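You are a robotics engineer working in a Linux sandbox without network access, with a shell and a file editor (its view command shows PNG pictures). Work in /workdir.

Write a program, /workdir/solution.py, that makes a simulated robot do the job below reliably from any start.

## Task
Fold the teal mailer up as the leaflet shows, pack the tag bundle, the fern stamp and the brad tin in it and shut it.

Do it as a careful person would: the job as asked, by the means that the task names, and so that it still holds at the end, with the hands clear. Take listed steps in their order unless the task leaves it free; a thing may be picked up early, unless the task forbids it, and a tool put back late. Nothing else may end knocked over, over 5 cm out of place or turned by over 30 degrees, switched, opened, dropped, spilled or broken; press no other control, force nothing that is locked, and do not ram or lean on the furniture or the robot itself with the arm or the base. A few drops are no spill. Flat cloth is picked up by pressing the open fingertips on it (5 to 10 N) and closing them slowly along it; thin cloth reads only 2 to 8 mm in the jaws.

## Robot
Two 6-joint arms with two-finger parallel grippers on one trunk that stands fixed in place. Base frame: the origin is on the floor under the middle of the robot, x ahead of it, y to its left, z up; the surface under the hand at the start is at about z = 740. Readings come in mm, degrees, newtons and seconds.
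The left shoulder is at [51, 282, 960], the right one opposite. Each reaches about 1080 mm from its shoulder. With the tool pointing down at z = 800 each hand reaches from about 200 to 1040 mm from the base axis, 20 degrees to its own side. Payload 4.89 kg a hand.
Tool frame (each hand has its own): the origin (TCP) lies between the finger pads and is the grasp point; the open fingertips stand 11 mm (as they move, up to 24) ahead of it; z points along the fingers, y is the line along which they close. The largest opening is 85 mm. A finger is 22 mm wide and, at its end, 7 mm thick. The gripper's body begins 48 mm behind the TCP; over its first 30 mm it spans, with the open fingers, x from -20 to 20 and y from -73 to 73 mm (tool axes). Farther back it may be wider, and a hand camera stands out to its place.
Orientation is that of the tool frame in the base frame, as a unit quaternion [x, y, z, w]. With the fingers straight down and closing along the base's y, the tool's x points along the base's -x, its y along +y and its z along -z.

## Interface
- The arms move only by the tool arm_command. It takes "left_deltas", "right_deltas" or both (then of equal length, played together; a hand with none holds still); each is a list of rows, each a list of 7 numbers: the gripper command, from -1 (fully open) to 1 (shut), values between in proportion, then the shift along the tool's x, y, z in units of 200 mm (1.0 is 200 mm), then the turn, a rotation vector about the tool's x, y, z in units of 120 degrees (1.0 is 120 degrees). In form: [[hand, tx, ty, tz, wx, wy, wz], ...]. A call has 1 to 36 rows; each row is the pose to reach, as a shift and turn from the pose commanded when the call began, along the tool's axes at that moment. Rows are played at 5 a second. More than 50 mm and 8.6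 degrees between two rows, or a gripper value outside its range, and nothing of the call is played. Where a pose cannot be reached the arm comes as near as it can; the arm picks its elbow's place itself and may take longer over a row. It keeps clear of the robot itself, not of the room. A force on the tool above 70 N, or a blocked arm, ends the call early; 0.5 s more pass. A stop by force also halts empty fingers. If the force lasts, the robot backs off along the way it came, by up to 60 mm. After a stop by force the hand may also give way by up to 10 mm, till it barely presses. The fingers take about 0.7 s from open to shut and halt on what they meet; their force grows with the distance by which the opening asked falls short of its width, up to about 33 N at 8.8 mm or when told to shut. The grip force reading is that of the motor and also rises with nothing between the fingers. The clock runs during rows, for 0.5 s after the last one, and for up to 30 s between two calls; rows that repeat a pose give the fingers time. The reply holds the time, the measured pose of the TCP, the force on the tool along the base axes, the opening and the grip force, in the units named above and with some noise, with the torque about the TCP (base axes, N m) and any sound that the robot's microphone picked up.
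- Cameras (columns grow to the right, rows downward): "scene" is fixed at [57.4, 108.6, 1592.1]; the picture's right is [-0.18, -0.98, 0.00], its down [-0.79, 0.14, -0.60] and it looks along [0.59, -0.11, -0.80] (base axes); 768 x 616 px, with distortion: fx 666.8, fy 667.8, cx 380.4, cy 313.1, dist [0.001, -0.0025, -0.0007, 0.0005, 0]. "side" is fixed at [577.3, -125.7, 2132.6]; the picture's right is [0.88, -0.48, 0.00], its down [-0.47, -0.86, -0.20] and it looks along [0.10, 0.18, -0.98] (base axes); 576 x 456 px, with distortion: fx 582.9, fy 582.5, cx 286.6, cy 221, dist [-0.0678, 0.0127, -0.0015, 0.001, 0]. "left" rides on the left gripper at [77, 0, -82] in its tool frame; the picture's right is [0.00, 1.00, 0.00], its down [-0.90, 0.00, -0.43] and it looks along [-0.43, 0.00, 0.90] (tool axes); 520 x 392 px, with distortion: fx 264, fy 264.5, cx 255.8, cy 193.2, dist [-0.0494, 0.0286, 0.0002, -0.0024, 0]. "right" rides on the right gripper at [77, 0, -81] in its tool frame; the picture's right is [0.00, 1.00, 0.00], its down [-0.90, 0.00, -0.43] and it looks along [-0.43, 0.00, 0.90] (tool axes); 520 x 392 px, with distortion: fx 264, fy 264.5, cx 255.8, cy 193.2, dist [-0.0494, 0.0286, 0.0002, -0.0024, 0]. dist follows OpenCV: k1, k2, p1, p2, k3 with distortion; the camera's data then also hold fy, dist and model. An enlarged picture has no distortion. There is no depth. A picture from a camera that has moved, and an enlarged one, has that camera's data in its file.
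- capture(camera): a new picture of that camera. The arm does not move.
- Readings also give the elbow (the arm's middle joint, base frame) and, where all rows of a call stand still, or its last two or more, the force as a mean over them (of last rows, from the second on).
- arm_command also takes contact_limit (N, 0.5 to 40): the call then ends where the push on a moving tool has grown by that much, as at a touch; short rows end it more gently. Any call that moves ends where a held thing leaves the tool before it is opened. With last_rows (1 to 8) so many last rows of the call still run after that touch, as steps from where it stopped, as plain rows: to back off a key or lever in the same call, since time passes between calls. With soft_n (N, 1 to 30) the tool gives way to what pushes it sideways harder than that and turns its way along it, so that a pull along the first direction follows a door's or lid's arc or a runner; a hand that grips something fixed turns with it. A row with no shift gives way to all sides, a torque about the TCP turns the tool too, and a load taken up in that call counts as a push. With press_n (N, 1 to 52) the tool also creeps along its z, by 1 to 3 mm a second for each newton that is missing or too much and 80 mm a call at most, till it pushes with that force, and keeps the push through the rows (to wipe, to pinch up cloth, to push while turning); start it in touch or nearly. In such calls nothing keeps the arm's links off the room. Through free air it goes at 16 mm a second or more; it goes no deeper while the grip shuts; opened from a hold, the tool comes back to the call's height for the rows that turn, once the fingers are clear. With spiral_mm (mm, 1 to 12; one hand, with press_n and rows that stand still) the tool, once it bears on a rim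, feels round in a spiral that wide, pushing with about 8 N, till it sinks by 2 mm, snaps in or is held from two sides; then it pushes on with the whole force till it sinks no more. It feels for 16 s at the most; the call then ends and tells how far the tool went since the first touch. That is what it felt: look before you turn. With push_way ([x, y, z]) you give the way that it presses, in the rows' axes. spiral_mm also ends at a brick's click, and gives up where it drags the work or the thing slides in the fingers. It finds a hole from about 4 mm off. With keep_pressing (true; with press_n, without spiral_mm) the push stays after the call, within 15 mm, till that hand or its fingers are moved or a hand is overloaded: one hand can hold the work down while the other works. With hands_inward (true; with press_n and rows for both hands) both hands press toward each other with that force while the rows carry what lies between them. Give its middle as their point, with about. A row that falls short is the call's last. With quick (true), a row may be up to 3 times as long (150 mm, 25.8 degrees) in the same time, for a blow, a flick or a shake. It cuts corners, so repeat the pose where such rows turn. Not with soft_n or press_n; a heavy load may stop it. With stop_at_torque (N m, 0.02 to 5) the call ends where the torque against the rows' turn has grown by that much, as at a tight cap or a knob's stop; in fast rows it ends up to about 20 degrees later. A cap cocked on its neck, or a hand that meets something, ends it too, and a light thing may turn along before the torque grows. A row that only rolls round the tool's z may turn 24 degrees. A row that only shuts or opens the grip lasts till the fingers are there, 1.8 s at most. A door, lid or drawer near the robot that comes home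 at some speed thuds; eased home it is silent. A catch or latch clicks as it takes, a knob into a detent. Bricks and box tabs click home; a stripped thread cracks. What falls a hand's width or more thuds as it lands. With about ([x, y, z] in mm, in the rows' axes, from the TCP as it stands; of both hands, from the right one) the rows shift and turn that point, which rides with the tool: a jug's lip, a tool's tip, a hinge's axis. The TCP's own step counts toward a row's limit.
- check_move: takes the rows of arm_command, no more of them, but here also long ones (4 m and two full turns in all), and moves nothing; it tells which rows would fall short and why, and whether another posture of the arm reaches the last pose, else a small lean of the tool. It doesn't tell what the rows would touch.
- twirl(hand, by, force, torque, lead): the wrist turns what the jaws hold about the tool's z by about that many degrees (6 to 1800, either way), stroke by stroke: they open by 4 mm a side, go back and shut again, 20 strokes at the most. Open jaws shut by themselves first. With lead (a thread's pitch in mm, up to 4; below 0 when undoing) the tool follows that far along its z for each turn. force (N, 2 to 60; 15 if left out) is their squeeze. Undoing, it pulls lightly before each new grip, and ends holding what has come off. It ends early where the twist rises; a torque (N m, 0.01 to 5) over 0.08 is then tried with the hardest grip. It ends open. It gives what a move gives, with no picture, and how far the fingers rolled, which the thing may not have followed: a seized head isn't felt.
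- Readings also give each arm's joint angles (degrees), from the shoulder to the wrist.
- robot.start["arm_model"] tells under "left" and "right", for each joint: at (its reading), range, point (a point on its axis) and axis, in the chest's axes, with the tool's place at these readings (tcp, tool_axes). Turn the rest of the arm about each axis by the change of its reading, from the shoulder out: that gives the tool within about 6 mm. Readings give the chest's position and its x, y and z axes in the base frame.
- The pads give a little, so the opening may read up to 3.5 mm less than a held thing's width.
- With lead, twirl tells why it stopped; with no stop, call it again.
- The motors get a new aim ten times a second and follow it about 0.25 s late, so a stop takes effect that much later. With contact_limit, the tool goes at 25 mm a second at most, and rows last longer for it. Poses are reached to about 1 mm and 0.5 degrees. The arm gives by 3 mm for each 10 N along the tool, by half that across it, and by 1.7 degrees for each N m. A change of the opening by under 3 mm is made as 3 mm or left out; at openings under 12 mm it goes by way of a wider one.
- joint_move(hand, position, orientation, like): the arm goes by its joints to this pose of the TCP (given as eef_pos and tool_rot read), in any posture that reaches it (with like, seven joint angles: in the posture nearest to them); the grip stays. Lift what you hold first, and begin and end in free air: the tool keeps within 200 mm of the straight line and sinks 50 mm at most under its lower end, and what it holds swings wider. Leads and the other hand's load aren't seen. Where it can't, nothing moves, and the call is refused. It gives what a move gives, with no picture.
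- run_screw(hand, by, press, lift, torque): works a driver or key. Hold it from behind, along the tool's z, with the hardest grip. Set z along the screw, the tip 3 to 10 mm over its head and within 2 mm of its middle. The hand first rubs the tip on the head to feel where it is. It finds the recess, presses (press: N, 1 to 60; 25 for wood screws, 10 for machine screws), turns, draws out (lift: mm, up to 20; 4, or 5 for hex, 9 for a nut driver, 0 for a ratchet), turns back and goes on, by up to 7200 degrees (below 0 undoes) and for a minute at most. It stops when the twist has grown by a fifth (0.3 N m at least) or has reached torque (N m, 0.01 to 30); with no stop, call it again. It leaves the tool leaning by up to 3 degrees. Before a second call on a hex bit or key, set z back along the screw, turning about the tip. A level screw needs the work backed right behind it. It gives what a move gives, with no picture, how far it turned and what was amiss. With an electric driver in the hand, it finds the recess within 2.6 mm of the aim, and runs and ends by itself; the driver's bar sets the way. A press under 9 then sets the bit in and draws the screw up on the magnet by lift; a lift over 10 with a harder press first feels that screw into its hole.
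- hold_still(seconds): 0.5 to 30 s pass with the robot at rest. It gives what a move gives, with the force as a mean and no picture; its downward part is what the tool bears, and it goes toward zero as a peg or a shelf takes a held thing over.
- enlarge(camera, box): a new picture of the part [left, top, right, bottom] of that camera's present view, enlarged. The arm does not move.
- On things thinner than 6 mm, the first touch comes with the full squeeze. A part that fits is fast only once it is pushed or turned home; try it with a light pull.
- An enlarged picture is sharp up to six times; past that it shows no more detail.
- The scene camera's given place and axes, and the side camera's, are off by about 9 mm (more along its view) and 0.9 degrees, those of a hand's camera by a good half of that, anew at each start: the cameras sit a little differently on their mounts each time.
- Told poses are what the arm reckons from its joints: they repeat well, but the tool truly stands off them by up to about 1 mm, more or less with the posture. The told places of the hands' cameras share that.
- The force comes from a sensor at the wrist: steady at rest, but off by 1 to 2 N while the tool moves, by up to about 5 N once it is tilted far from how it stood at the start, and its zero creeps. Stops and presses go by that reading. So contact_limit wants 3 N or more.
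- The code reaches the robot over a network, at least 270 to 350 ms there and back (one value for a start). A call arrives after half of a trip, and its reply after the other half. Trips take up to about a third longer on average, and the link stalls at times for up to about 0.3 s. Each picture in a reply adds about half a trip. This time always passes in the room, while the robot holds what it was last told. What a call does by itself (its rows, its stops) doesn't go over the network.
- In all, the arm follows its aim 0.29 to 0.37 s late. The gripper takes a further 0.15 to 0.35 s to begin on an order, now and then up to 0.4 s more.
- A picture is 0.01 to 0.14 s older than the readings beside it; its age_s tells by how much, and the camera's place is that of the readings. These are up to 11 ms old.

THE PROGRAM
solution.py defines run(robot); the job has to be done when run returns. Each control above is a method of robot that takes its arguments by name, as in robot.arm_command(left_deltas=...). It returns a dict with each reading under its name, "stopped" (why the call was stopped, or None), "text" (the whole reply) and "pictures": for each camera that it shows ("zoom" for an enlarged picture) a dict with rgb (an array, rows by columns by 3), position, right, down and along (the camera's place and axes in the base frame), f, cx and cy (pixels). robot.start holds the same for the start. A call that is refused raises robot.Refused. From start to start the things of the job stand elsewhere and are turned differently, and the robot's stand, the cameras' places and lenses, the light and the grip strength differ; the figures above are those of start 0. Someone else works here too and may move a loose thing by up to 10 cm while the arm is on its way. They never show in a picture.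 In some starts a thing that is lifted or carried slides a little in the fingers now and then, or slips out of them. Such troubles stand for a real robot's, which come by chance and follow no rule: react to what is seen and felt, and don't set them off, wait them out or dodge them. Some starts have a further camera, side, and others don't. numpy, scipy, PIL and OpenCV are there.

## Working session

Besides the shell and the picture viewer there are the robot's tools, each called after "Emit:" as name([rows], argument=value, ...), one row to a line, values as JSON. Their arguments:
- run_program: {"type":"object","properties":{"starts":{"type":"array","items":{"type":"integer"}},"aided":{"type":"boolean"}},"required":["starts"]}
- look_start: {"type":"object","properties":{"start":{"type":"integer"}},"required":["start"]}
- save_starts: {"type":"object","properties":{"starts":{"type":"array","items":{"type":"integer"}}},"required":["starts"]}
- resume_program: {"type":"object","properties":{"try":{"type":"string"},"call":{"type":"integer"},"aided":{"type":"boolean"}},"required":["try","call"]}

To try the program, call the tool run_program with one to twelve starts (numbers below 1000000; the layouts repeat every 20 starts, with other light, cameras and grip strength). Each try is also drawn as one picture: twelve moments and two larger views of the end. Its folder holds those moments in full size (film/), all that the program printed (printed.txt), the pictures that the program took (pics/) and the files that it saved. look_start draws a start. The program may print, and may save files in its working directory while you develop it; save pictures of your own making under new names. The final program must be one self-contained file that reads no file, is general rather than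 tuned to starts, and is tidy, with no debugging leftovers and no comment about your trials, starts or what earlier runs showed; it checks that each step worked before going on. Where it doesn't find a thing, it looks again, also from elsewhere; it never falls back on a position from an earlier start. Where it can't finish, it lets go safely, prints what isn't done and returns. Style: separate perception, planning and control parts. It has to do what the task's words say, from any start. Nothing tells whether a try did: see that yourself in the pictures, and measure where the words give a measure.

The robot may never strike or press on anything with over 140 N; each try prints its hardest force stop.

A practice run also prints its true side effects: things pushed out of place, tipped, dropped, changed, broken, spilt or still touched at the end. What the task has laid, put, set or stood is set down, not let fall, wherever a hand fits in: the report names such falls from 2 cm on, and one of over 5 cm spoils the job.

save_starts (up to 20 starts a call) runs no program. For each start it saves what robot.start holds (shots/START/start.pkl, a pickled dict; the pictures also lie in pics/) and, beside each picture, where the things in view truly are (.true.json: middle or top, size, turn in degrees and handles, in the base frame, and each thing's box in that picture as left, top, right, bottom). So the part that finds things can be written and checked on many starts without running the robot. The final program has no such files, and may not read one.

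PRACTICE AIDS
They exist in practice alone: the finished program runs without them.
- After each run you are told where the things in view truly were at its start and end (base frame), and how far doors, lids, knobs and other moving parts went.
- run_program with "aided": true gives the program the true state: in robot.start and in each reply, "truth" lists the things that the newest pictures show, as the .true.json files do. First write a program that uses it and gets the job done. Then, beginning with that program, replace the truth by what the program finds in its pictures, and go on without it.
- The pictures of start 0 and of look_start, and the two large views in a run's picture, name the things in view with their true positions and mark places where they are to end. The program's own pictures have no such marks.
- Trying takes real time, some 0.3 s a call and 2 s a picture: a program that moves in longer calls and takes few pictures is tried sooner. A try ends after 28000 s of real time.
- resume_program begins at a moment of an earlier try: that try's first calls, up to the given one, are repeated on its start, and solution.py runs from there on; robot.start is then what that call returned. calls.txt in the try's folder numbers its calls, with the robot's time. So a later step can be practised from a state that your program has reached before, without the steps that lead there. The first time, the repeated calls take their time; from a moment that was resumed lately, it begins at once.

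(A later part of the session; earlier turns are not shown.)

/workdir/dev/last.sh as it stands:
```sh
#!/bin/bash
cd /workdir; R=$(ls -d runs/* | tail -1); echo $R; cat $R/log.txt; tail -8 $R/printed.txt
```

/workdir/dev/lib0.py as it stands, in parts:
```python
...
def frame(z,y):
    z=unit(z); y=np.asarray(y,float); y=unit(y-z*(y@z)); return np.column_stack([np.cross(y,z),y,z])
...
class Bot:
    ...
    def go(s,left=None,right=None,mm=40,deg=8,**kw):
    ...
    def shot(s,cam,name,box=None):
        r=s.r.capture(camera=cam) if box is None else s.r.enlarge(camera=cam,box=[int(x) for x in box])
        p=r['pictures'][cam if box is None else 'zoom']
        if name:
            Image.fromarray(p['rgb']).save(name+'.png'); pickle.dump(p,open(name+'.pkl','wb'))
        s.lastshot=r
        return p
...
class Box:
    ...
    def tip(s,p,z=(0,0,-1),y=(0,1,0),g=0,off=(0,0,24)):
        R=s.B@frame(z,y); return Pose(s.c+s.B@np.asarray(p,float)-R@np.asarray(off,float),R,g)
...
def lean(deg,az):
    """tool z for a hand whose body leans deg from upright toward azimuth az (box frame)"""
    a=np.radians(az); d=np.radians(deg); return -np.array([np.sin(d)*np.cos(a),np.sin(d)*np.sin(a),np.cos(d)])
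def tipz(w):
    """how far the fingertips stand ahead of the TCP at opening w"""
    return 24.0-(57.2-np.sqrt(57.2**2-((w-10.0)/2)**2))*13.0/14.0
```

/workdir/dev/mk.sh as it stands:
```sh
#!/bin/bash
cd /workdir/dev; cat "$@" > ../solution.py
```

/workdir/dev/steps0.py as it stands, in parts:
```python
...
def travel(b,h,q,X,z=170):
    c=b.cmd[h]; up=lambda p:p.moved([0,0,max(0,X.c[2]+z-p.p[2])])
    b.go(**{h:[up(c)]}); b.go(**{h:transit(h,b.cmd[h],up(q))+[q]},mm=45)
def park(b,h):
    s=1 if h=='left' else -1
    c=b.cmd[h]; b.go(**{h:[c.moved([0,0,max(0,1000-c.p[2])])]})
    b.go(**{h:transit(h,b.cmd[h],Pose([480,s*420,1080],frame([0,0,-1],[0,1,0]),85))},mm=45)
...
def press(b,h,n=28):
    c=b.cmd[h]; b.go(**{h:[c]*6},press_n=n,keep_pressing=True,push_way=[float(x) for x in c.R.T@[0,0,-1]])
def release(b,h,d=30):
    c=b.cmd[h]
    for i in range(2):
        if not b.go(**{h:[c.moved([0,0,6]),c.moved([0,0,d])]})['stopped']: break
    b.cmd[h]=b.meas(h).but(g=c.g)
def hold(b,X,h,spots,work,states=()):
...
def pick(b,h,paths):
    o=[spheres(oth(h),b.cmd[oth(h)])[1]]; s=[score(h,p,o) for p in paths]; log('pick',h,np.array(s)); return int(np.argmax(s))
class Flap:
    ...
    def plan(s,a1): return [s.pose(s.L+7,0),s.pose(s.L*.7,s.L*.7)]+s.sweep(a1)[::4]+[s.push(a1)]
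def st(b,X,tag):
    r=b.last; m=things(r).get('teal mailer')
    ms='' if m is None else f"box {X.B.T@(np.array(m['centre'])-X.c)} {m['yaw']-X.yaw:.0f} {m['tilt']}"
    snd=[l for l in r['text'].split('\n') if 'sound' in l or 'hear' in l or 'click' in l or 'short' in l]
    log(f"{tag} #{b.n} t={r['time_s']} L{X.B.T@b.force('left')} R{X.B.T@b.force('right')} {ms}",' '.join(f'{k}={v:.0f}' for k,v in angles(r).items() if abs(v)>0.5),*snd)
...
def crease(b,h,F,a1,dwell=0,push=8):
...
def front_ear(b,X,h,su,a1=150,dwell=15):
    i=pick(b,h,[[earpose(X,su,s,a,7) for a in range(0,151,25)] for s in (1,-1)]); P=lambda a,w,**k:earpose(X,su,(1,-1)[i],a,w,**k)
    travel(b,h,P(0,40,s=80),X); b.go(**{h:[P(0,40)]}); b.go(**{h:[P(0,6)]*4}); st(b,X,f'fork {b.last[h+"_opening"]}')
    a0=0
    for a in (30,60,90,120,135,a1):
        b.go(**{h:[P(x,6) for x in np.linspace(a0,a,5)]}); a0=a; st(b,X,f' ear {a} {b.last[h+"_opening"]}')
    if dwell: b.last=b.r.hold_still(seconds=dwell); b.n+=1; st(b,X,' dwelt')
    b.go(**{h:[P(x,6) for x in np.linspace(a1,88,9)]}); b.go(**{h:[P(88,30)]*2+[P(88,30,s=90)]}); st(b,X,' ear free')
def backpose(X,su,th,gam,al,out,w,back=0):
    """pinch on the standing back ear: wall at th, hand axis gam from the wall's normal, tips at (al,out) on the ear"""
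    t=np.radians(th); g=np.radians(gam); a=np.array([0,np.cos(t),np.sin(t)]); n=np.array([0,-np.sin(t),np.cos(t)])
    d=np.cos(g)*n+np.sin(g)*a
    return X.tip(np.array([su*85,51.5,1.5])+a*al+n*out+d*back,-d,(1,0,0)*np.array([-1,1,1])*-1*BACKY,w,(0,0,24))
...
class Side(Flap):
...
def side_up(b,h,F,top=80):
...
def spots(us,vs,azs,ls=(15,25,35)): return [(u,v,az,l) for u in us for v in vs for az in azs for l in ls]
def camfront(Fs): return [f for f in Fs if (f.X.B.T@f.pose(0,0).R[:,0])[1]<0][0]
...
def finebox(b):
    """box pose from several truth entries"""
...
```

View /workdir/start0/pics/000_scene.png

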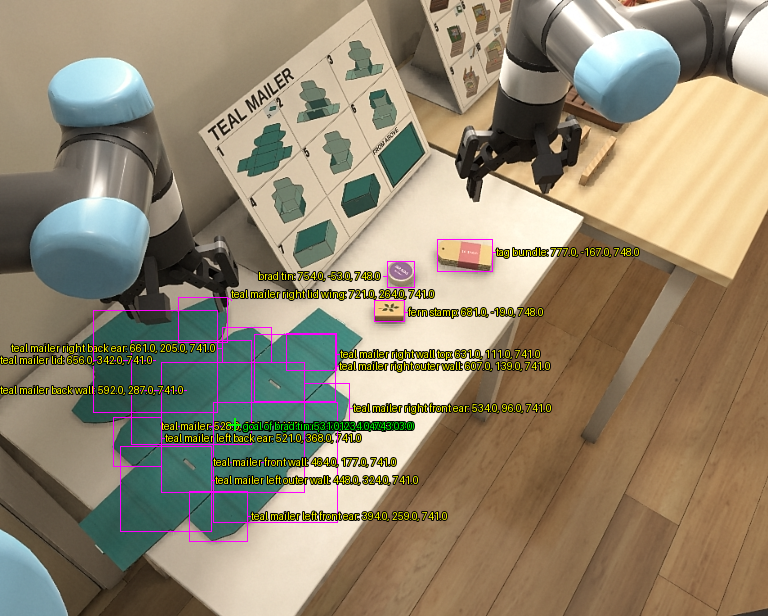

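View /workdir/start0/pics/000_side.png

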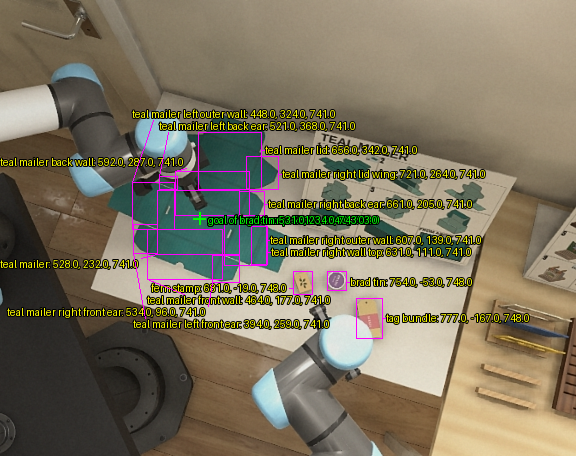

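```bash
cd /workdir; ls tmp pics runs/023_start17 runs/023_start17/* | head -150; cat runs/023_start17/log.txt | cut -c1-220
```

```text
runs/023_start17/calls.txt
runs/023_start17/film.png
runs/023_start17/log.txt
runs/023_start17/printed.txt
runs/023_start17/solution.py

pics:

runs/023_start17:
calls.txt
film
film.png
log.txt
pics
printed.txt
solution.py

runs/023_start17/film:
00_0s.png
01_30s.png
02_41s.png
03_82s.png
04_93s.png
05_121s.png
06_137s.png
07_161s.png
08_181s.png
09_216s.png
10_243s.png
11_282s.png

runs/023_start17/pics:
000_left.json
000_left.png
000_right.json
000_right.png
000_scene.json
000_scene.png
000_side.json
000_side.png
006_side.json
006_side.png
054_side.json
054_side.png
083_side.json
083_side.png
124_side.json
124_side.png

tmp:
leaf.png
log.txt
o.png
sheet0.png
sheet12.png
sheet18.png
sheet6.png
sides0.png
sides1.png
t.py
box [718.8 170. ] -98.74 3
hold left (np.float64(44.5937319206615), 0, (-50, 36, 130, 35, -1))
zt=-0.2 in65.0[3.8 2.5] in63.3[7.2 3.3] 4:63.3[ 5.3 -0.7] 9:62.4[ 7.  -1.3] 16:62.0[ 7.  -1.7] 24:61.4[ 9.1 -0.7] 33:61.4[8.5 0.3] 42:61.2[9. 2.]
lifted #20 t=47.4 L[ 2.8  0.5 26.6] R[ 2.1 -9.3  2. ] box [-0.3  2.1  1. ] 1 0 F=38
 rest #21 t=50.0 L[ 2.4  0.3 27.3] R[-1.6 -0.3  0.7] box [-0.5  3.1  1. ] 1 0 F=14
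 over #22 t=56.6 L[ 2.4  0.9 26.4] R[-1.3 -6.7  9.8] box [-0.5  3.1  1. ] 1 0 F=142 eLF=-13 eRF=-13
 dwelt #23 t=82.5 L[ 2.1  0.3 26.8] R[-1.8 -4.8  7.6] box [-0.5  3.1  1. ] 1 0 F=144 eLF=-20 eRF=-20
 free #24 t=86.1 L[ 2.   0.3 26.6] R[-1.6 -0.9  0.4] box [-0.5  3.1  1. ] 1 0 F=86 eLF=-8 eRF=-8
pick right [ 60 -99]
fork 6.8 #28 t=93.4 L[ 2.1  0.4 27.3] R[-0.2 -0.2 -0.1] box [-0.5  3.1  1. ] 1 0 F=86 eLF=-8 eRF=-5
 ear 30 6.8 #29 t=95.5 L[ 2.   0.3 27.2] R[ 1.4 -1.5 -0.7] box [-0.5  3.1  1. ] 1 0 F=89 eLF=-8 eRF=22
 ear 60 6.8 #30 t=97.5 L[ 1.6  0.5 27.2] R[1.3 0.2 0.4] box [-0.5  3.1  1. ] 1 0 F=89 eLF=-8 eRF=54
 ear 90 6.8 #31 t=99.5 L[ 1.7 -0.  27.1] R[1.2 0.1 0.6] box [-0.5  3.1  1. ] 1 0 F=88 eLF=-8 eRF=86
 ear 120 6.8 #32 t=101.5 L[ 2.   0.6 26.9] R[1.1 0.6 0.7] box [-0.5  3.1  1. ] 1 0 F=87 eLF=-8 eRF=119
 ear 135 6.8 #33 t=103.5 L[ 1.4  0.2 26.9] R[0.6 0.4 0.6] box [-0.5  3.1  1. ] 1 0 F=86 eLF=-8 eRF=133
 ear 150 6.8 #34 t=105.6 L[ 1.6  0.1 27.3] R[0.7 1.  0.5] box [-0.5  3.1  1. ] 1 0 F=83 eLF=-8 eRF=147
 dwelt #35 t=121.4 L[ 1.6  0.1 27. ] R[0.4 0.4 0.2] box [-0.5  3.1  1. ] 1 0 F=83 eLF=-8 eRF=146
 ear free #37 t=126.5 L[ 1.1  0.4 27.1] R[ 0.1 -0.2 -0.3] box [-0.5  3.1  1. ] 1 0 F=82 eLF=-8 eRF=87
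STOP stopped in row 2 (left hand): the held thing left the tool; the commanded pose is now the measured one
box [721.2 170.2] -98.04 5
hold left (np.float64(58.460971698666185), 0, (-50, 60, 180, 35, -1))
zt=-0.6 in45.0[4.6 2.5] in43.6[6.8 2.4] 4:43.6[8.2 0.1] 9:43.7[8.  0.3] 16:43.7[7.2 0. ] 24:43.3[7.8 1.5] 33:43.3[8.2 2.6] 42:43.4[7.3 3.7]
lifted #55 t=161.2 L[ 2.2 -2.4 26.7] R[7.6 2.3 3.7] box [-0.9  0.7  1. ] 0 0 eRF=87 eRB=40
 rest #56 t=163.2 L[ 2.1 -3.1 26.8] R[ 1.5  1.  -0.4] box [-0.9  0.7  1. ] 0 0 eRB=15
 over #57 t=171.6 L[ 2.1 -2.1 26.7] R[1.4 1.2 0.9] box [-0.9  0.7  1. ] 0 0 eLF=-8 eRF=87 eRB=171
 free #58 t=175.4 L[ 2.2 -3.1 27. ] R[ 1.7  1.  -0.9] box [-0.9  0.7  1. ] 0 0 eRF=87 eRB=93
STOP stopped in row 2 (left hand): the held thing left the tool; the commanded pose is now the measured one
box [722.1 170.8] -98.04 4
hold right (np.float64(36.45582832657266), 1, (30, 30, 0, 25, -1))
zt=0.3 in45.0[ 2.8 -0.1] in42.9[8.6 0.9] 4:42.9[ 8.3 -0.4] 9:43.0[ 7.9 -0.5] 16:42.9[6.5 0. ] 24:42.3[5.9 1.9] 33:41.7[8.  3.1] 42:41.9[6.1 3.3]
lifted #78 t=221.0 L[-5.8  2.   2.7] R[ 5.5 -1.9 27.5] box [-0.2 -0.1  1. ] 0 0 F=82 eRF=87 eLB=41 eRB=93
 rest #79 t=222.8 L[ 1.2  0.3 -2. ] R[ 5.4 -1.5 27.8] box [-0.2 -0.1  1. ] 0 0 F=82 eRF=87 eLB=16 eRB=93
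 over #80 t=230.3 L[ 1.  -0.1 -0.1] R[ 5.4 -2.1 27.6] box [-0.2 -0.1  1. ] 0 0 F=82 eRF=87 eLB=167 eRB=93
 free #81 t=234.1 L[ 1.   0.7 -2.6] R[ 4.5 -1.5 27.7] box [-0.2 -0.1  1. ] 0 0 F=82 eRF=87 eLB=88 eRB=93
pick left [ 29.6 -99. ]
fork 5.9 #85 t=244.9 L[ 0.5 -0.1 -0.2] R[ 3.3 -1.6 27.4] box [-0.2 -0.1  1. ] 0 0 F=87 eRF=87 eLB=88 eRB=93
 ear 30 5.9 #86 t=246.9 L[-0.3 -1.6 -1.6] R[ 3.3 -1.8 27.6] box [-0.2 -0.1  1. ] 0 0 F=90 eLF=26 eRF=87 eLB=88 eRB=93
 ear 60 5.9 #87 t=249.0 L[-1.  -0.5 -0.2] R[ 3.2 -1.8 27.4] box [-0.2 -0.1  1. ] 0 0 F=90 eLF=57 eRF=87 eLB=88 eRB=93
 ear 90 5.9 #88 t=251.0 L[-1.   1.  -0.2] R[ 3.  -1.5 27.2] box [-0.2 -0.1  1. ] 0 0 F=89 eLF=87 eRF=87 eLB=88 eRB=93
 ear 120 5.9 #89 t=253.0 L[-1.2  1.  -0.2] R[ 3.  -1.5 27.2] box [-0.2 -0.1  1. ] 0 0 F=88 eLF=117 eRF=87 eLB=88 eRB=93
 ear 135 5.9 #90 t=255.0 L[-0.9  0.5 -0.5] R[ 3.2 -1.6 27.4] box [-0.2 -0.1  1. ] 0 0 F=87 eLF=131 eRF=87 eLB=88 eRB=93
 ear 150 5.9 #91 t=257.1 L[0.1 1.1 0.2] R[ 3.3 -1.6 27.5] box [-0.2 -0.1  1. ] 0 0 F=84 eLF=145 eRF=87 eLB=88 eRB=93
 dwelt #92 t=272.9 L[0.1 1.2 0.2] R[ 3.1 -1.5 27.6] box [-0.2 -0.1  1. ] 0 0 F=84 eLF=145 eRF=87 eLB=88 eRB=93
 ear free #94 t=278.3 L[ 0.7  0.9 -1.2] R[ 2.8 -1.  27. ] box [-0.2 -0.1  1. ] 0 0 F=83 eLF=87 eRF=87 eLB=88 eRB=93
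STOP stopped in row 2 (right hand): the held thing left the tool; the commanded pose is now the measured one
box [722.2 170.8] -98.04 5
hold right None
```

View /workdir/tmp/leaf.png

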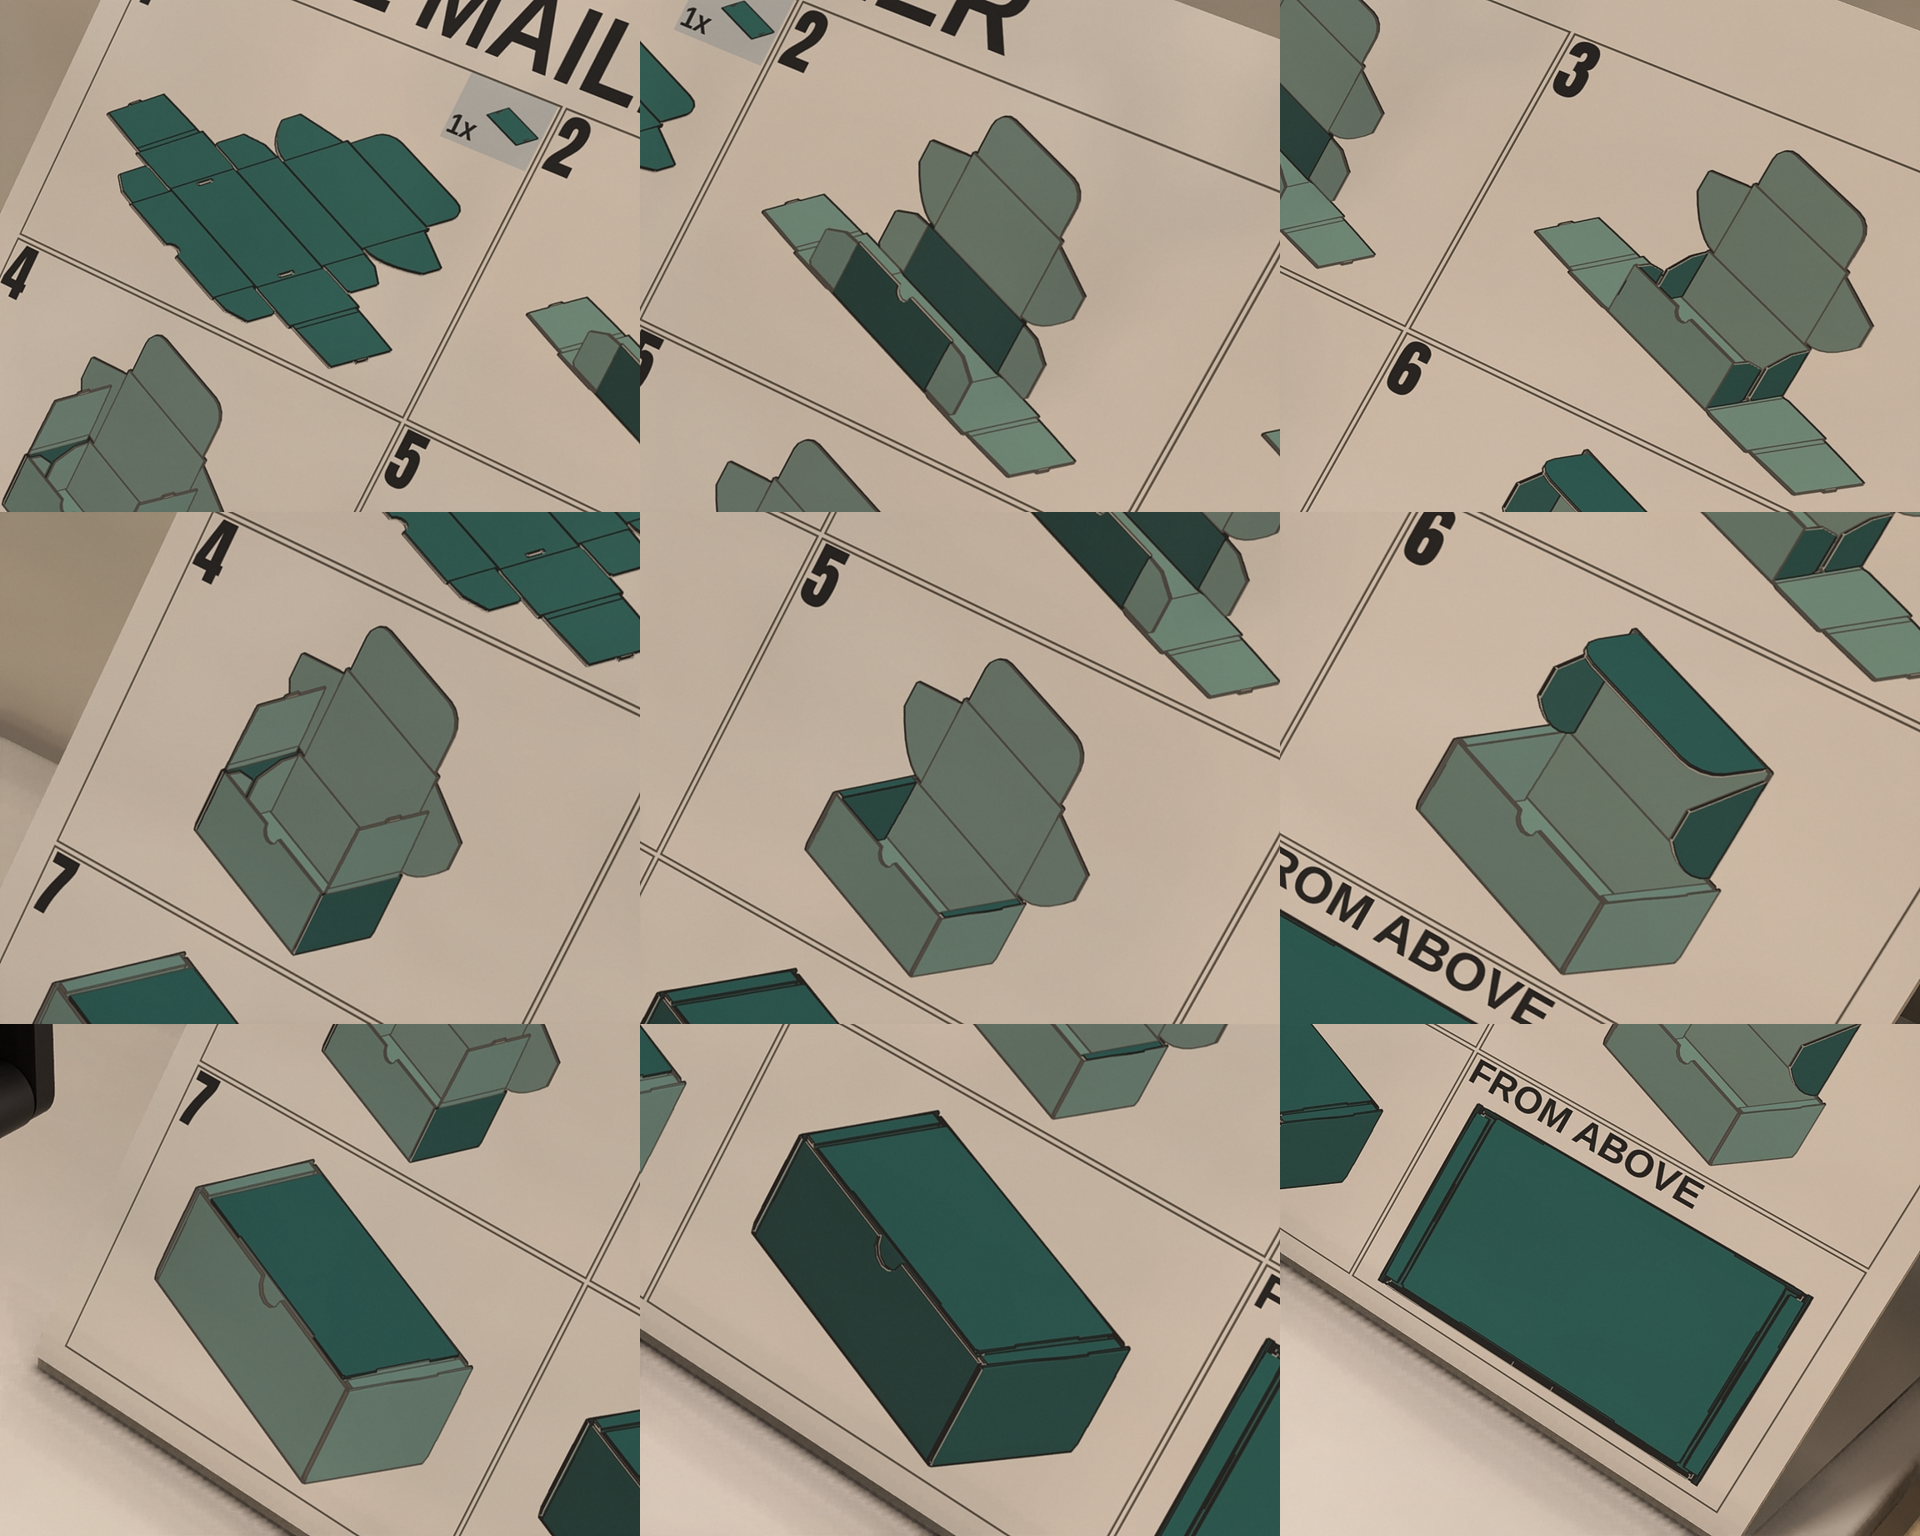

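View /workdir/runs/023_start17/film.png

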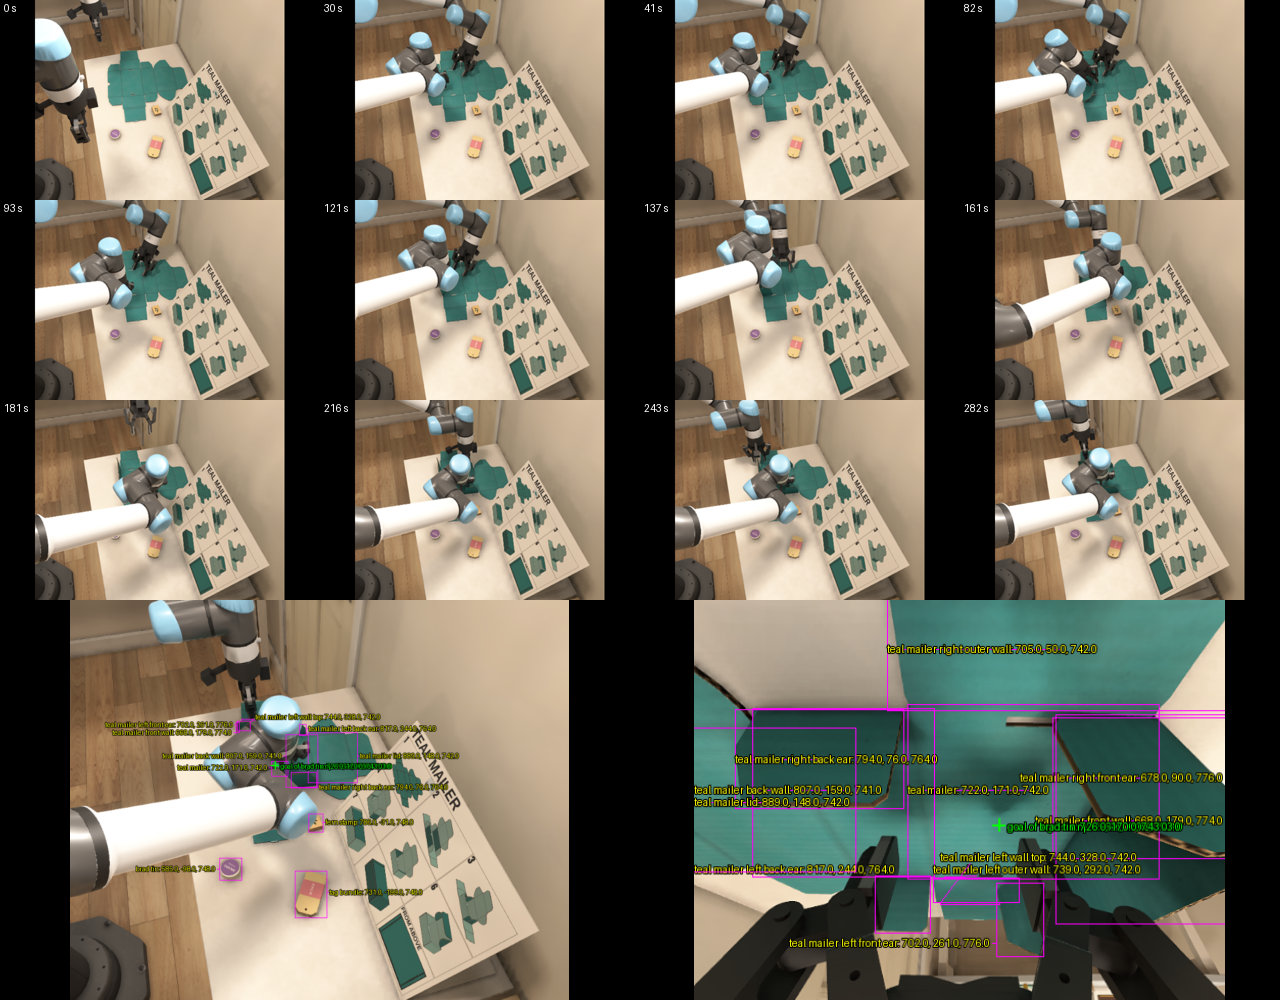

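View /workdir/tmp/sides0.png

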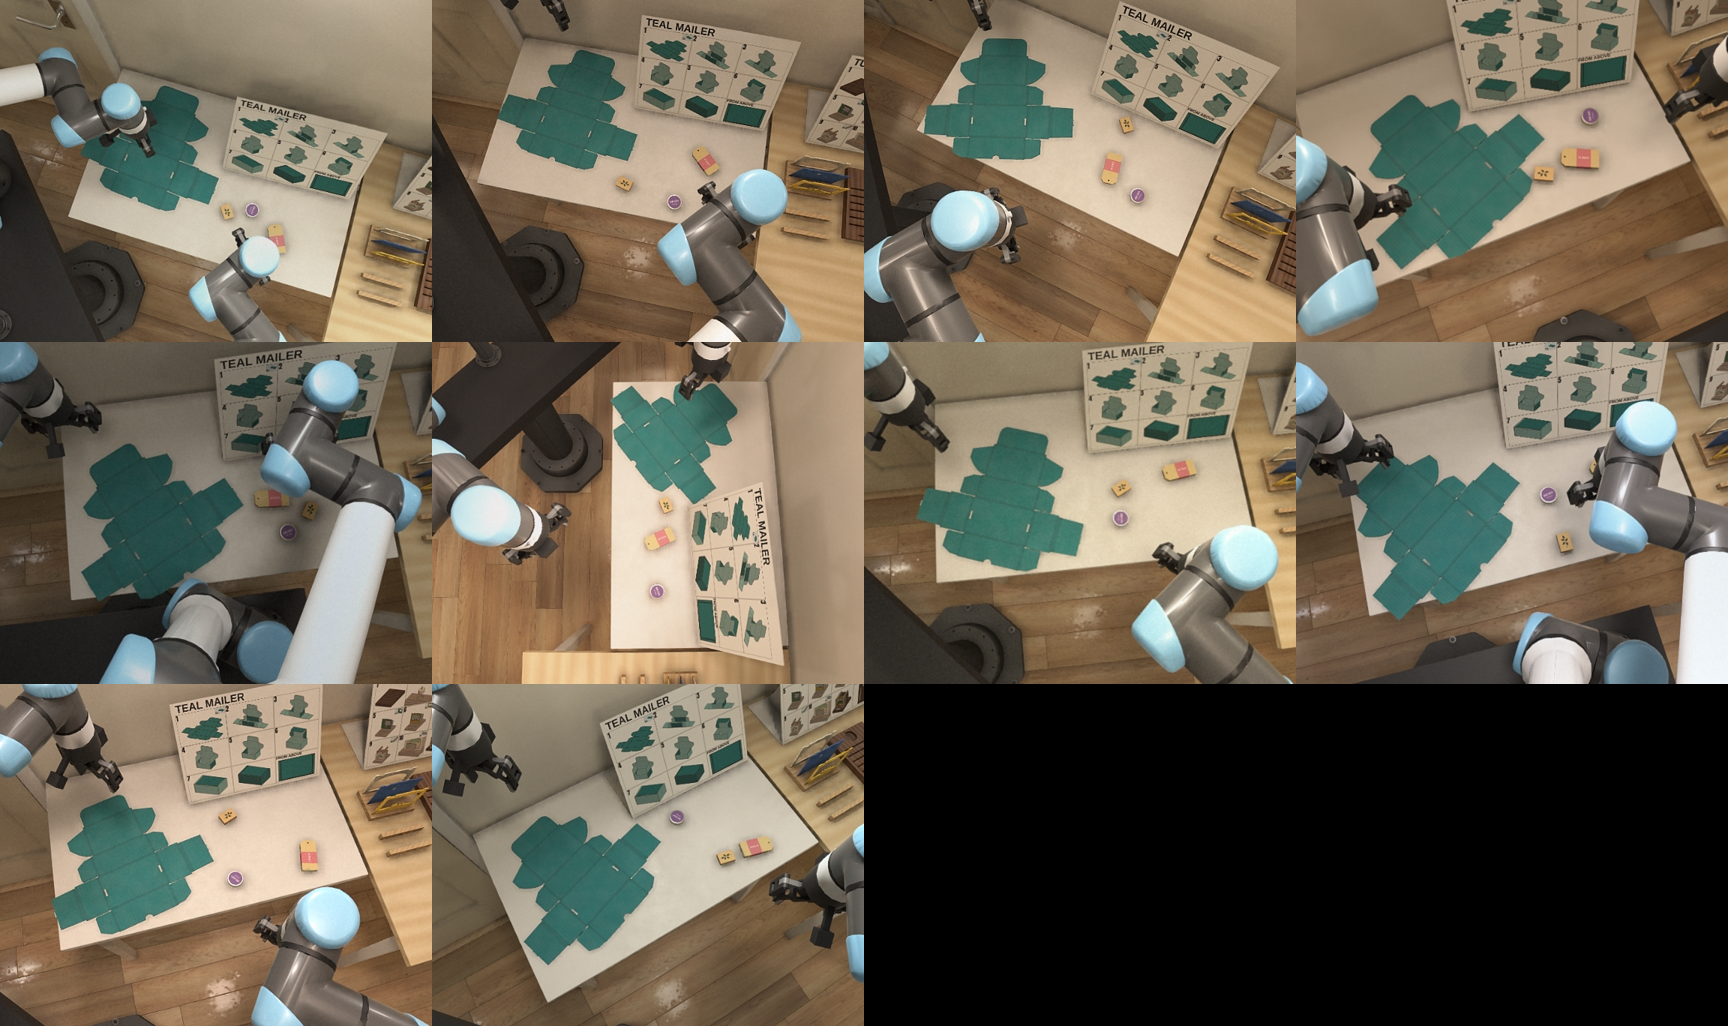

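```bash
cd /workdir/dev; cat > steps1.py <<'EOF'
def back_up(b,X,h,su):
    for gam,al,out,t0,t1 in ((25,28,12,0,53),(49,16,18,24,77),(63,7,27,38,87)):
        P=lambda th,w,back=0:backpose(X,su,th,gam,al,out,w,back)
        pick(b,h,[[P(t,0) for t in (t0,t1)]])
        if t0==0: travel(b,h,P(0,35,60),X)
        else: b.go(**{h:[P(t0,35,12)]})
        b.go(**{h:[P(t0,35)]}); b.go(**{h:[P(t0,0)]*4}); st(b,X,f'pinch {b.last[h+"_opening"]}')
        b.go(**{h:[P(t,0) for t in np.linspace(t0,t1,12)]}); st(b,X,' up')
        if t1<87:
            tr=.58*(t1-12)
            b.go(**{h:[P(t,0) for t in np.linspace(t1,tr,7)]}); b.go(**{h:[P(tr,35)]*4+[P(tr,35,12)]}); st(b,X,' free')
    press(b,h,20); st(b,X,' pressed')
def rollpose(X,su,u,z,w,l=0,v=-10):
    """inner fingertip's pad corner at (u,z); the hand leans l outward; camera to the front"""
    zz=lean(l,0 if su>0 else 180)
    for s in (1,-1):
        if frame(zz,[s,0,0])[1,0]<0: break
    return X.tip([su*u,v,z],zz,[s,0,0],w,(0,-s*su*w/2,tipz(w)))
EOF
cat > e16.py <<'EOF'
def run(robot):
    b=Bot(robot); park(b,'left'); park(b,'right'); X=finebox(b)
    Fs=[Flap(X,(45,-51.5),(0,-1),67,s) for s in (1,-1)]
    i=hold(b,X,'left',spots((-50,-40,-30),(36,),(90,110,130,150)),[f.plan(150) for f in Fs],[{'F':145}])
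    crease(b,'right',Fs[i],150,25)
    front_ear(b,X,'right',1)
    release(b,'left'); X=finebox(b); A={'F':87,'eRF':85}
    Fs=[Flap(X,(85,80),(1,0),47,s) for s in (1,-1)]
    i=hold(b,X,'left',spots((-50,-30,-10),(30,45,60),(120,150,180)),[f.plan(168) for f in Fs],[A])
    crease(b,'right',Fs[i],168)
    release(b,'left'); park(b,'left'); X=finebox(b); A['eRB']=88
    Fs=[Flap(X,(-85,80),(-1,0),47,s) for s in (1,-1)]
    i=hold(b,X,'right',spots((30,10,-10),(10,30,45),(-30,0,30,60,90)),[f.plan(168) for f in Fs],[A])
    crease(b,'left',Fs[i],168)
    front_ear(b,X,'left',-1)
    release(b,'right'); X=finebox(b); A.update(eLB=88,eLF=85)
    hold(b,X,'right',spots((40,25,10),(0,-10,10),(-90,-60,-30,0),(0,10,20)),[[backpose(X,-1,t,25,28,12,0) for t in (0,53)]+[backpose(X,-1,87,63,7,27,0)]],[A,dict(A,B=88)])
    back_up(b,X,'left',-1)
    release(b,'right'); st(b,X,'anchor only'); X=finebox(b)
    side_up(b,'right',camfront([Side(X,1,-25,s) for s in (1,-1)]))
    b.shot('scene','c'); b.shot('side','d')
EOF
./mk.sh lib0.py kin0.py model0.py steps0.py steps1.py e16.py; python3 -c "
import json;d=json.load(open('/workdir/shots/10/pics/000_side.true.json'));print(type(d));print([ (t['name']) for t in (d['things'] if isinstance(d,dict) else d)]); print((d['things'] if isinstance(d,dict) else d)[0])"
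```

```text
<class 'dict'>
['teal mailer', 'tag bundle', 'teal mailer inside', 'fern stamp', 'brad tin', 'teal mailer left back ear', 'teal mailer left lid wing', 'teal mailer left outer wall', 'teal mailer left wall top', 'teal mailer back wall', 'teal mailer lid', 'teal mailer left inner wall', 'teal mailer tuck flap', 'teal mailer left front ear', 'teal mailer right lid wing', 'teal mailer right back ear']
{'name': 'teal mailer', 'centre': [554.0, 30.0, 741.0], 'size': [176.0, 103.0, 3.0], 'yaw': -35.0, 'tilt': 0, 'foot_top_z': [740.0, 743.0], 'box': [184, 147, 269, 221]}
```

Emit:
run_program(starts=[16], aided=true)

```text
start 16: the program ran to its end; ended at 405 s after 152 calls; force stops 0; side effects: swap box left back ear is still touched; picture: runs/024_start16/film.png
truly, at the start (base frame, mm): teal mailer middle [587.0, 16.0, 741.0], turned -42.0 degrees; tag bundle middle [813.0, -40.0, 748.0], turned -119.0 degrees; teal mailer inside top [589.0, 19.0, 743.0], turned -42.0 degrees; fern stamp middle [889.0, -111.0, 748.0], turned -36.0 degrees; brad tin middle [840.0, -223.0, 748.0], turned -110.0 degrees; teal mailer right front ear middle [611.0, -118.0, 741.0], turned to -0.0 degrees (shut 90.0, open 0.0); teal mailer right inner wall middle [731.0, -114.0, 741.0], turned to -0.0 degrees (shut 90.0, open 0.0); teal mailer right wall top middle [705.0, -90.0, 741.0], turned to -0.0 degrees (shut 90.0, open 0.0); teal mailer left back ear middle [562.0, 150.0, 741.0], turned to 0.0 degrees (shut 90.0, open 0.0); teal mailer right outer wall middle [677.0, -66.0, 741.0], turned to -0.0 degrees (shut 90.0, open 0.0); teal mailer left inner wall middle [442.0, 146.0, 741.0], turned to -0.0 degrees (shut 90.0, open 0.0); teal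 mailer left wall top middle [469.0, 122.0, 741.0], turned to -0.0 degrees (shut 90.0, open 0.0); teal mailer left lid wing middle [623.0, 209.0, 741.0], turned to 0.0 degrees (shut 90.0, open 0.0); teal mailer left outer wall middle [496.0, 98.0, 741.0], turned to -0.0 degrees (shut 90.0, open 0.0); teal mailer front wall middle [530.0, -47.0, 741.0], turned to 0.0 degrees (shut 90.0, open 0.0); teal mailer back wall middle [644.0, 79.0, 741.0], turned to -0.0 degrees (shut 90.0, open 0.0)
truly, at the end (base frame, mm): teal mailer middle [589.0, 11.0, 742.0], turned -42.0 degrees; tag bundle middle [813.0, -40.0, 748.0], turned -119.0 degrees; teal mailer inside top [591.0, 14.0, 743.0], turned -42.0 degrees; fern stamp middle [889.0, -111.0, 748.0], turned -36.0 degrees; brad tin middle [840.0, -223.0, 748.0], turned -110.0 degrees; teal mailer left back ear middle [556.0, 103.0, 780.0], turned to 89.6 degrees (shut 90.0, open 0.0); teal mailer right inner wall middle [717.0, -103.0, 807.0], turned to 5.6 degrees (shut 90.0, open 0.0); teal mailer left outer wall middle [497.0, 92.0, 742.0], turned to 0.6 degrees (shut 90.0, open 0.0); teal mailer right wall top middle [698.0, -86.0, 782.0], turned to 6.6 degrees (shut 90.0, open 0.0); teal mailer left wall top middle [470.0, 117.0, 742.0], turned to -0.1 degrees (shut 90.0, open 0.0); teal mailer back wall middle [633.0, 62.0, 771.0], turned to 61.3 degrees (shut 90.0, open 0.0); teal mailer right outer wall middle [675.0, -66.0, 761.0], turned to 34.0 degrees (shut 90.0, open 0.0); teal mailer left lid wing middle [584.0, 159.0, 844.0], turned to 0.1 degrees (shut 90.0, open 0.0); teal mailer left front ear middle [453.0, 20.0, 742.0], turned to 0.3 degrees (shut 90.0, open 0.0); teal mailer left inner wall middle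 [443.0, 141.0, 742.0], turned to -0.0 degrees (shut 90.0, open 0.0); teal mailer right back ear middle [684.0, -10.0, 781.0], turned to 88.3 degrees (shut 90.0, open 0.0)
truly, parts that move: teal mailer right front ear turns from 90 (shut) to 0 (open) degrees: -0 at the start, -0 to 0.1 on the way, 0.1 at the end; teal mailer right inner wall turns from 90 (shut) to 0 (open) degrees: -0 at the start, -0 to 19.7 on the way, 5.6 at the end; teal mailer right wall top turns from 90 (shut) to 0 (open) degrees: -0 at the start, -0 to 21.7 on the way, 6.6 at the end; teal mailer left back ear turns from 90 (shut) to 0 (open) degrees: 0 at the start, 0 to 169.3 on the way, 89.6 at the end; teal mailer right outer wall turns from 90 (shut) to 0 (open) degrees: -0 at the start, -0 to 85.6 on the way, 34 at the end; teal mailer left inner wall turns from 90 (shut) to 0 (open) degrees: -0 at the start, -0 to -0 on the way, -0 at the end; teal mailer left wall top turns from 90 (shut) to 0 (open) degrees: -0 at the start, -0.1 to -0 on the way, -0.1 at the end; teal mailer left lid wing turns from 90 (shut) to 0 (open) degrees: 0 at the start, 0 to 0.1 on the way, 0.1 at the end
```

```bash
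cd /workdir/dev; ./last.sh | grep -v "^ ear [0-9]" | cut -c1-200 | tail -42
```

```text
lifted #64 t=175.2 L[ 0.3 -0.3 28.6] R[ 6.7 -0.7  3.1] box [-0.  -0.6  1. ] 0 0 eRB=41
 rest #65 t=177.0 L[-0.6 -0.2 28.8] R[ 0.3 -0.4 -0.4] box [-0.  -0.6  1. ] 0 0 eRB=16
 over #66 t=184.4 L[-0.1 -0.5 28.6] R[0.7 0.7 0.6] box [-0.  -0.6  1. ] 0 0 eRB=171
 free #67 t=188.2 L[-0.4  0.2 29.1] R[-0.3 -1.  -1.1] box [-0.  -0.6  1. ] 0 0 eRB=90
STOP stopped in row 2 (left hand): the held thing left the tool; the commanded pose is now the measured one
box [586.9  16.3] -42.12 4
hold right (np.float64(36.45582832657263), 0, (30, 30, 0, 25, -1))
zt=-0.0 in45.0[7.2 3.9] 4:45.0[6.5 0.2] 9:44.5[ 6.5 -0.1] 16:44.0[7.4 0.6] 24:43.7[7.9 1.6] 33:43.7[7.9 3. ] 42:43.8[8.  4.7]
lifted #86 t=232.7 L[-8.3  1.   4.9] R[-2.9 -2.8 28.3] box [1.  0.5 1. ] 0 0 eLB=41 eRB=90
 rest #87 t=234.5 L[1.  0.2 0.8] R[-2.5 -3.2 28.3] box [1.  0.5 1. ] 0 0 eLB=16 eRB=90
 over #88 t=241.8 L[ 0.6 -0.8  1.7] R[-3.  -2.7 28.4] box [1.  0.5 1. ] 0 0 eLB=169 eRB=90
 free #89 t=245.8 L[1.  0.4 0.2] R[-0.2 -3.3 28.2] box [1.  0.5 1. ] 0 0 eLB=90 eRB=90
pick left [25.6 -3.2]
fork 5.3 #94 t=264.7 L[-0.4 -0.2  0.1] R[-0.4 -2.8 28.1] box [1.  0.5 1. ] 0 0 eLB=90 eRB=90
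 dwelt #101 t=292.4 L[-0.2  0.2 -0.1] R[-0.4 -2.9 28.1] box [1.  0.5 1. ] 0 0 eLB=90 eRB=90
 ear free #103 t=297.4 L[-0.1 -0.3 -0.1] R[ 0.1 -3.  27.8] box [1.  0.5 1. ] 0 0 eLB=90 eRB=90
STOP stopped in row 2 (right hand): the held thing left the tool; the commanded pose is now the measured one
box [588.4  16.2] -42.13 5
hold right (np.float64(-0.5489830208495761), 0, (40, -10, -60, 0, 1))
pick left [9.6]
pinch 2.9 #114 t=326.7 L[-1.9 -2.2  0.6] R[ 0.5 -5.1 28.6] box [-0.2 -0.4  1. ] 0 0 eLB=90 eRB=90
 up #115 t=330.1 L[-6.8  7.8 -0.2] R[ -3.2 -12.1  29.4] box [0.6 0.3 1. ] 0 0 B=51 eLB=90 eRB=91
 free #117 t=335.4 L[-0.5  0.1  0.3] R[ 0.6 -5.6 26.4] box [0.6 0.3 1. ] 0 0 B=20 eLB=90 eRB=90
pick left [-0.3]
pinch 3.1 #120 t=340.5 L[-2.4 -2.1  0.7] R[ 0.7 -5.3 26.2] box [0.6 0.3 1. ] 0 0 B=20 eLB=90 eRB=90
 up #121 t=343.9 L[-9.1 12.1  8.5] R[  0.9 -12.5  27.6] box [ 2.7 -0.6  1. ] 2 0 B=59 eLB=89 eRB=92
 free #123 t=349.7 L[-0.1 -1.2 -0.1] R[ 4.7 -8.9 27.3] box [ 2.7 -0.6  1. ] 2 0 B=21 eLB=89 eRB=90
pick left [-2.8]
pinch 3.1 #126 t=354.6 L[-2.5 -2.1  0.7] R[ 4.1 -7.9 26.6] box [2.  0.2 1. ] 2 0 B=21 eLB=90 eRB=90
 up #127 t=358.0 L[-7.2 11.1 15. ] R[  0.6 -10.   27.9] box [2.7 0.9 1. ] 2 0 B=60 eLB=89 eRB=92
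 pressed #128 t=360.1 L[-7.8  8.6 19.1] R[ 1.1 -9.6 27.6] box [2.7 0.9 1. ] 2 0 B=60 eLB=89 eRB=92
STOP stopped in row 2 (right hand): the held thing left the tool; the commanded pose is now the measured one
anchor only #130 t=362.9 L[-5.4  6.1 20.4] R[ 0.3 -0.  -0.3] box [ 2.7 -0.6  2. ] 2 0 B=61 eLB=89 eRB=88
box [589.8  13.6] -40.43 5
zt=-0.3 in67.7[3.1 2.5] 4:67.7[3.9 0.6] 9:67.5[ 3.4 -0.5] 16:67.1[5.5 0.6] 24:67.1[4.5 0.8] 33:67.1[4.9 1.8] 42:67.1[3.9 2.1]
lifted #144 t=390.3 L[-5.   2.7 20.2] R[ 5.3 -0.6  1.8] box [ 0.4 -1.7  1. ] -1 0 B=61 eLB=89 eRB=88 tR=22 iR=20
 rest #145 t=392.1 L[-5.9  2.2 21.4] R[ 0.7 -0.2  0.7] box [ 0.4 -1.7  2. ] -1 0 B=61 eLB=89 tR=6 iR=5
 raise 20 #146 t=394.3 L[-5.3  2.1 20.9] R[ 2.2 -0.9 -0.1] box [ 0.4 -1.7  2. ] -1 0 B=61 eLB=89 oR=10 tR=15 iR=13
 raise 40 #147 t=396.4 L[-4.8  2.1 20.2] R[ 2.4 -0.6 -1. ] box [ 0.4 -1.7  2. ] -1 0 B=61 eLB=89 eRB=88 oL=1 oR=32 tR=19 iR=16
 raise 60 #148 t=398.7 L[-4.   2.1 19.9] R[ 1.6 -0.7 -0.2] box [ 0.4 -1.7  2. ] -1 0 B=61 eLB=89 eRB=88 oL=1 oR=59 tR=18 iR=14
 raise 80 #149 t=401.0 L[-3.6  2.4 19.8] R[ 1.8 -0.6  0.1] box [ 1.1 -2.5  2. ] -2 0 B=61 eLB=90 eRB=88 oL=1 oR=86 tR=15 iR=13
 free #150 t=403.9 L[-4.1  2.2 20.8] R[ 0.7 -0.8 -0.3] box [ 1.1 -2.5  2. ] -2 0 B=61 eLB=90 eRB=88 oL=1 oR=34 tR=7 iR=6
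```

```bash
cd /workdir/dev; ./last.sh | cut -c1-220 | head -18
```

```text
runs/024_start16
box [587.  16.] -42.0 1
hold left (np.float64(52.78014773617805), 0, (-50, 36, 110, 35, -1))
zt=-2.4 in65.0[24.   2.2] 4:65.0[23.3 -9.8] 9:66.0[-0.2 -0.5]
lifted #15 t=33.6 L[-0.1 -6.5 27.5] R[ 0.1 -0.3 -0.1] box [0. 0. 1.] 0 0 
zt=-2.7 in65.0[27.   4.9] 4:65.0[23.8 -6.8] 9:66.0[ 20.7 -14.9] 16:67.0[-0.3 -0.1]
lifted #22 t=48.1 L[ 1.4 -5.9 29.1] R[ 0.5 -0.1 -0.2] box [0. 0. 1.] 0 0 
zt=-2.8 in65.0[27.1  4.4] 4:65.0[24.  -7.5] 9:66.0[ 21.2 -18.2] 16:67.0[ 0.5 -0.4]
lifted #29 t=61.2 L[ 1.3 -5.7 29.1] R[ 0.  -0.8  0. ] box [0. 0. 1.] 0 0 
 rest #30 t=63.6 L[ 1.  -5.6 29.1] R[-1.6 -0.2  0.3] box [0. 0. 1.] 0 0 
 over #31 t=70.2 L[ 0.8 -5.9 29.4] R[-0.5 -0.6  0.2] box [0. 0. 1.] 0 0 
 dwelt #32 t=96.1 L[ 0.9 -5.2 29. ] R[-0.5 -0.7  0.2] box [0. 0. 1.] 0 0 
 free #33 t=99.7 L[ 0.1 -4.9 29.1] R[-0.5 -0.9  0.2] box [0. 0. 1.] 0 0 
pick right [ 60 -99]
fork 5.5 #37 t=107.4 L[ 0.3 -5.1 29. ] R[0. 0. 0.] box [0. 0. 1.] 0 0 
 ear 30 5.5 #38 t=109.4 L[ 0.5 -5.5 29. ] R[ 0.3 -0.   0.4] box [0. 0. 1.] 0 0 
 ear 60 5.5 #39 t=111.3 L[ 0.2 -4.7 29.8] R[ 0.7 -0.3  0. ] box [0. 0. 1.] 0 0 
 ear 90 5.5 #40 t=113.3 L[ 0.9 -5.  28.6] R[ 0.1 -0.3  0.5] box [0. 0. 1.] 0 0 
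```

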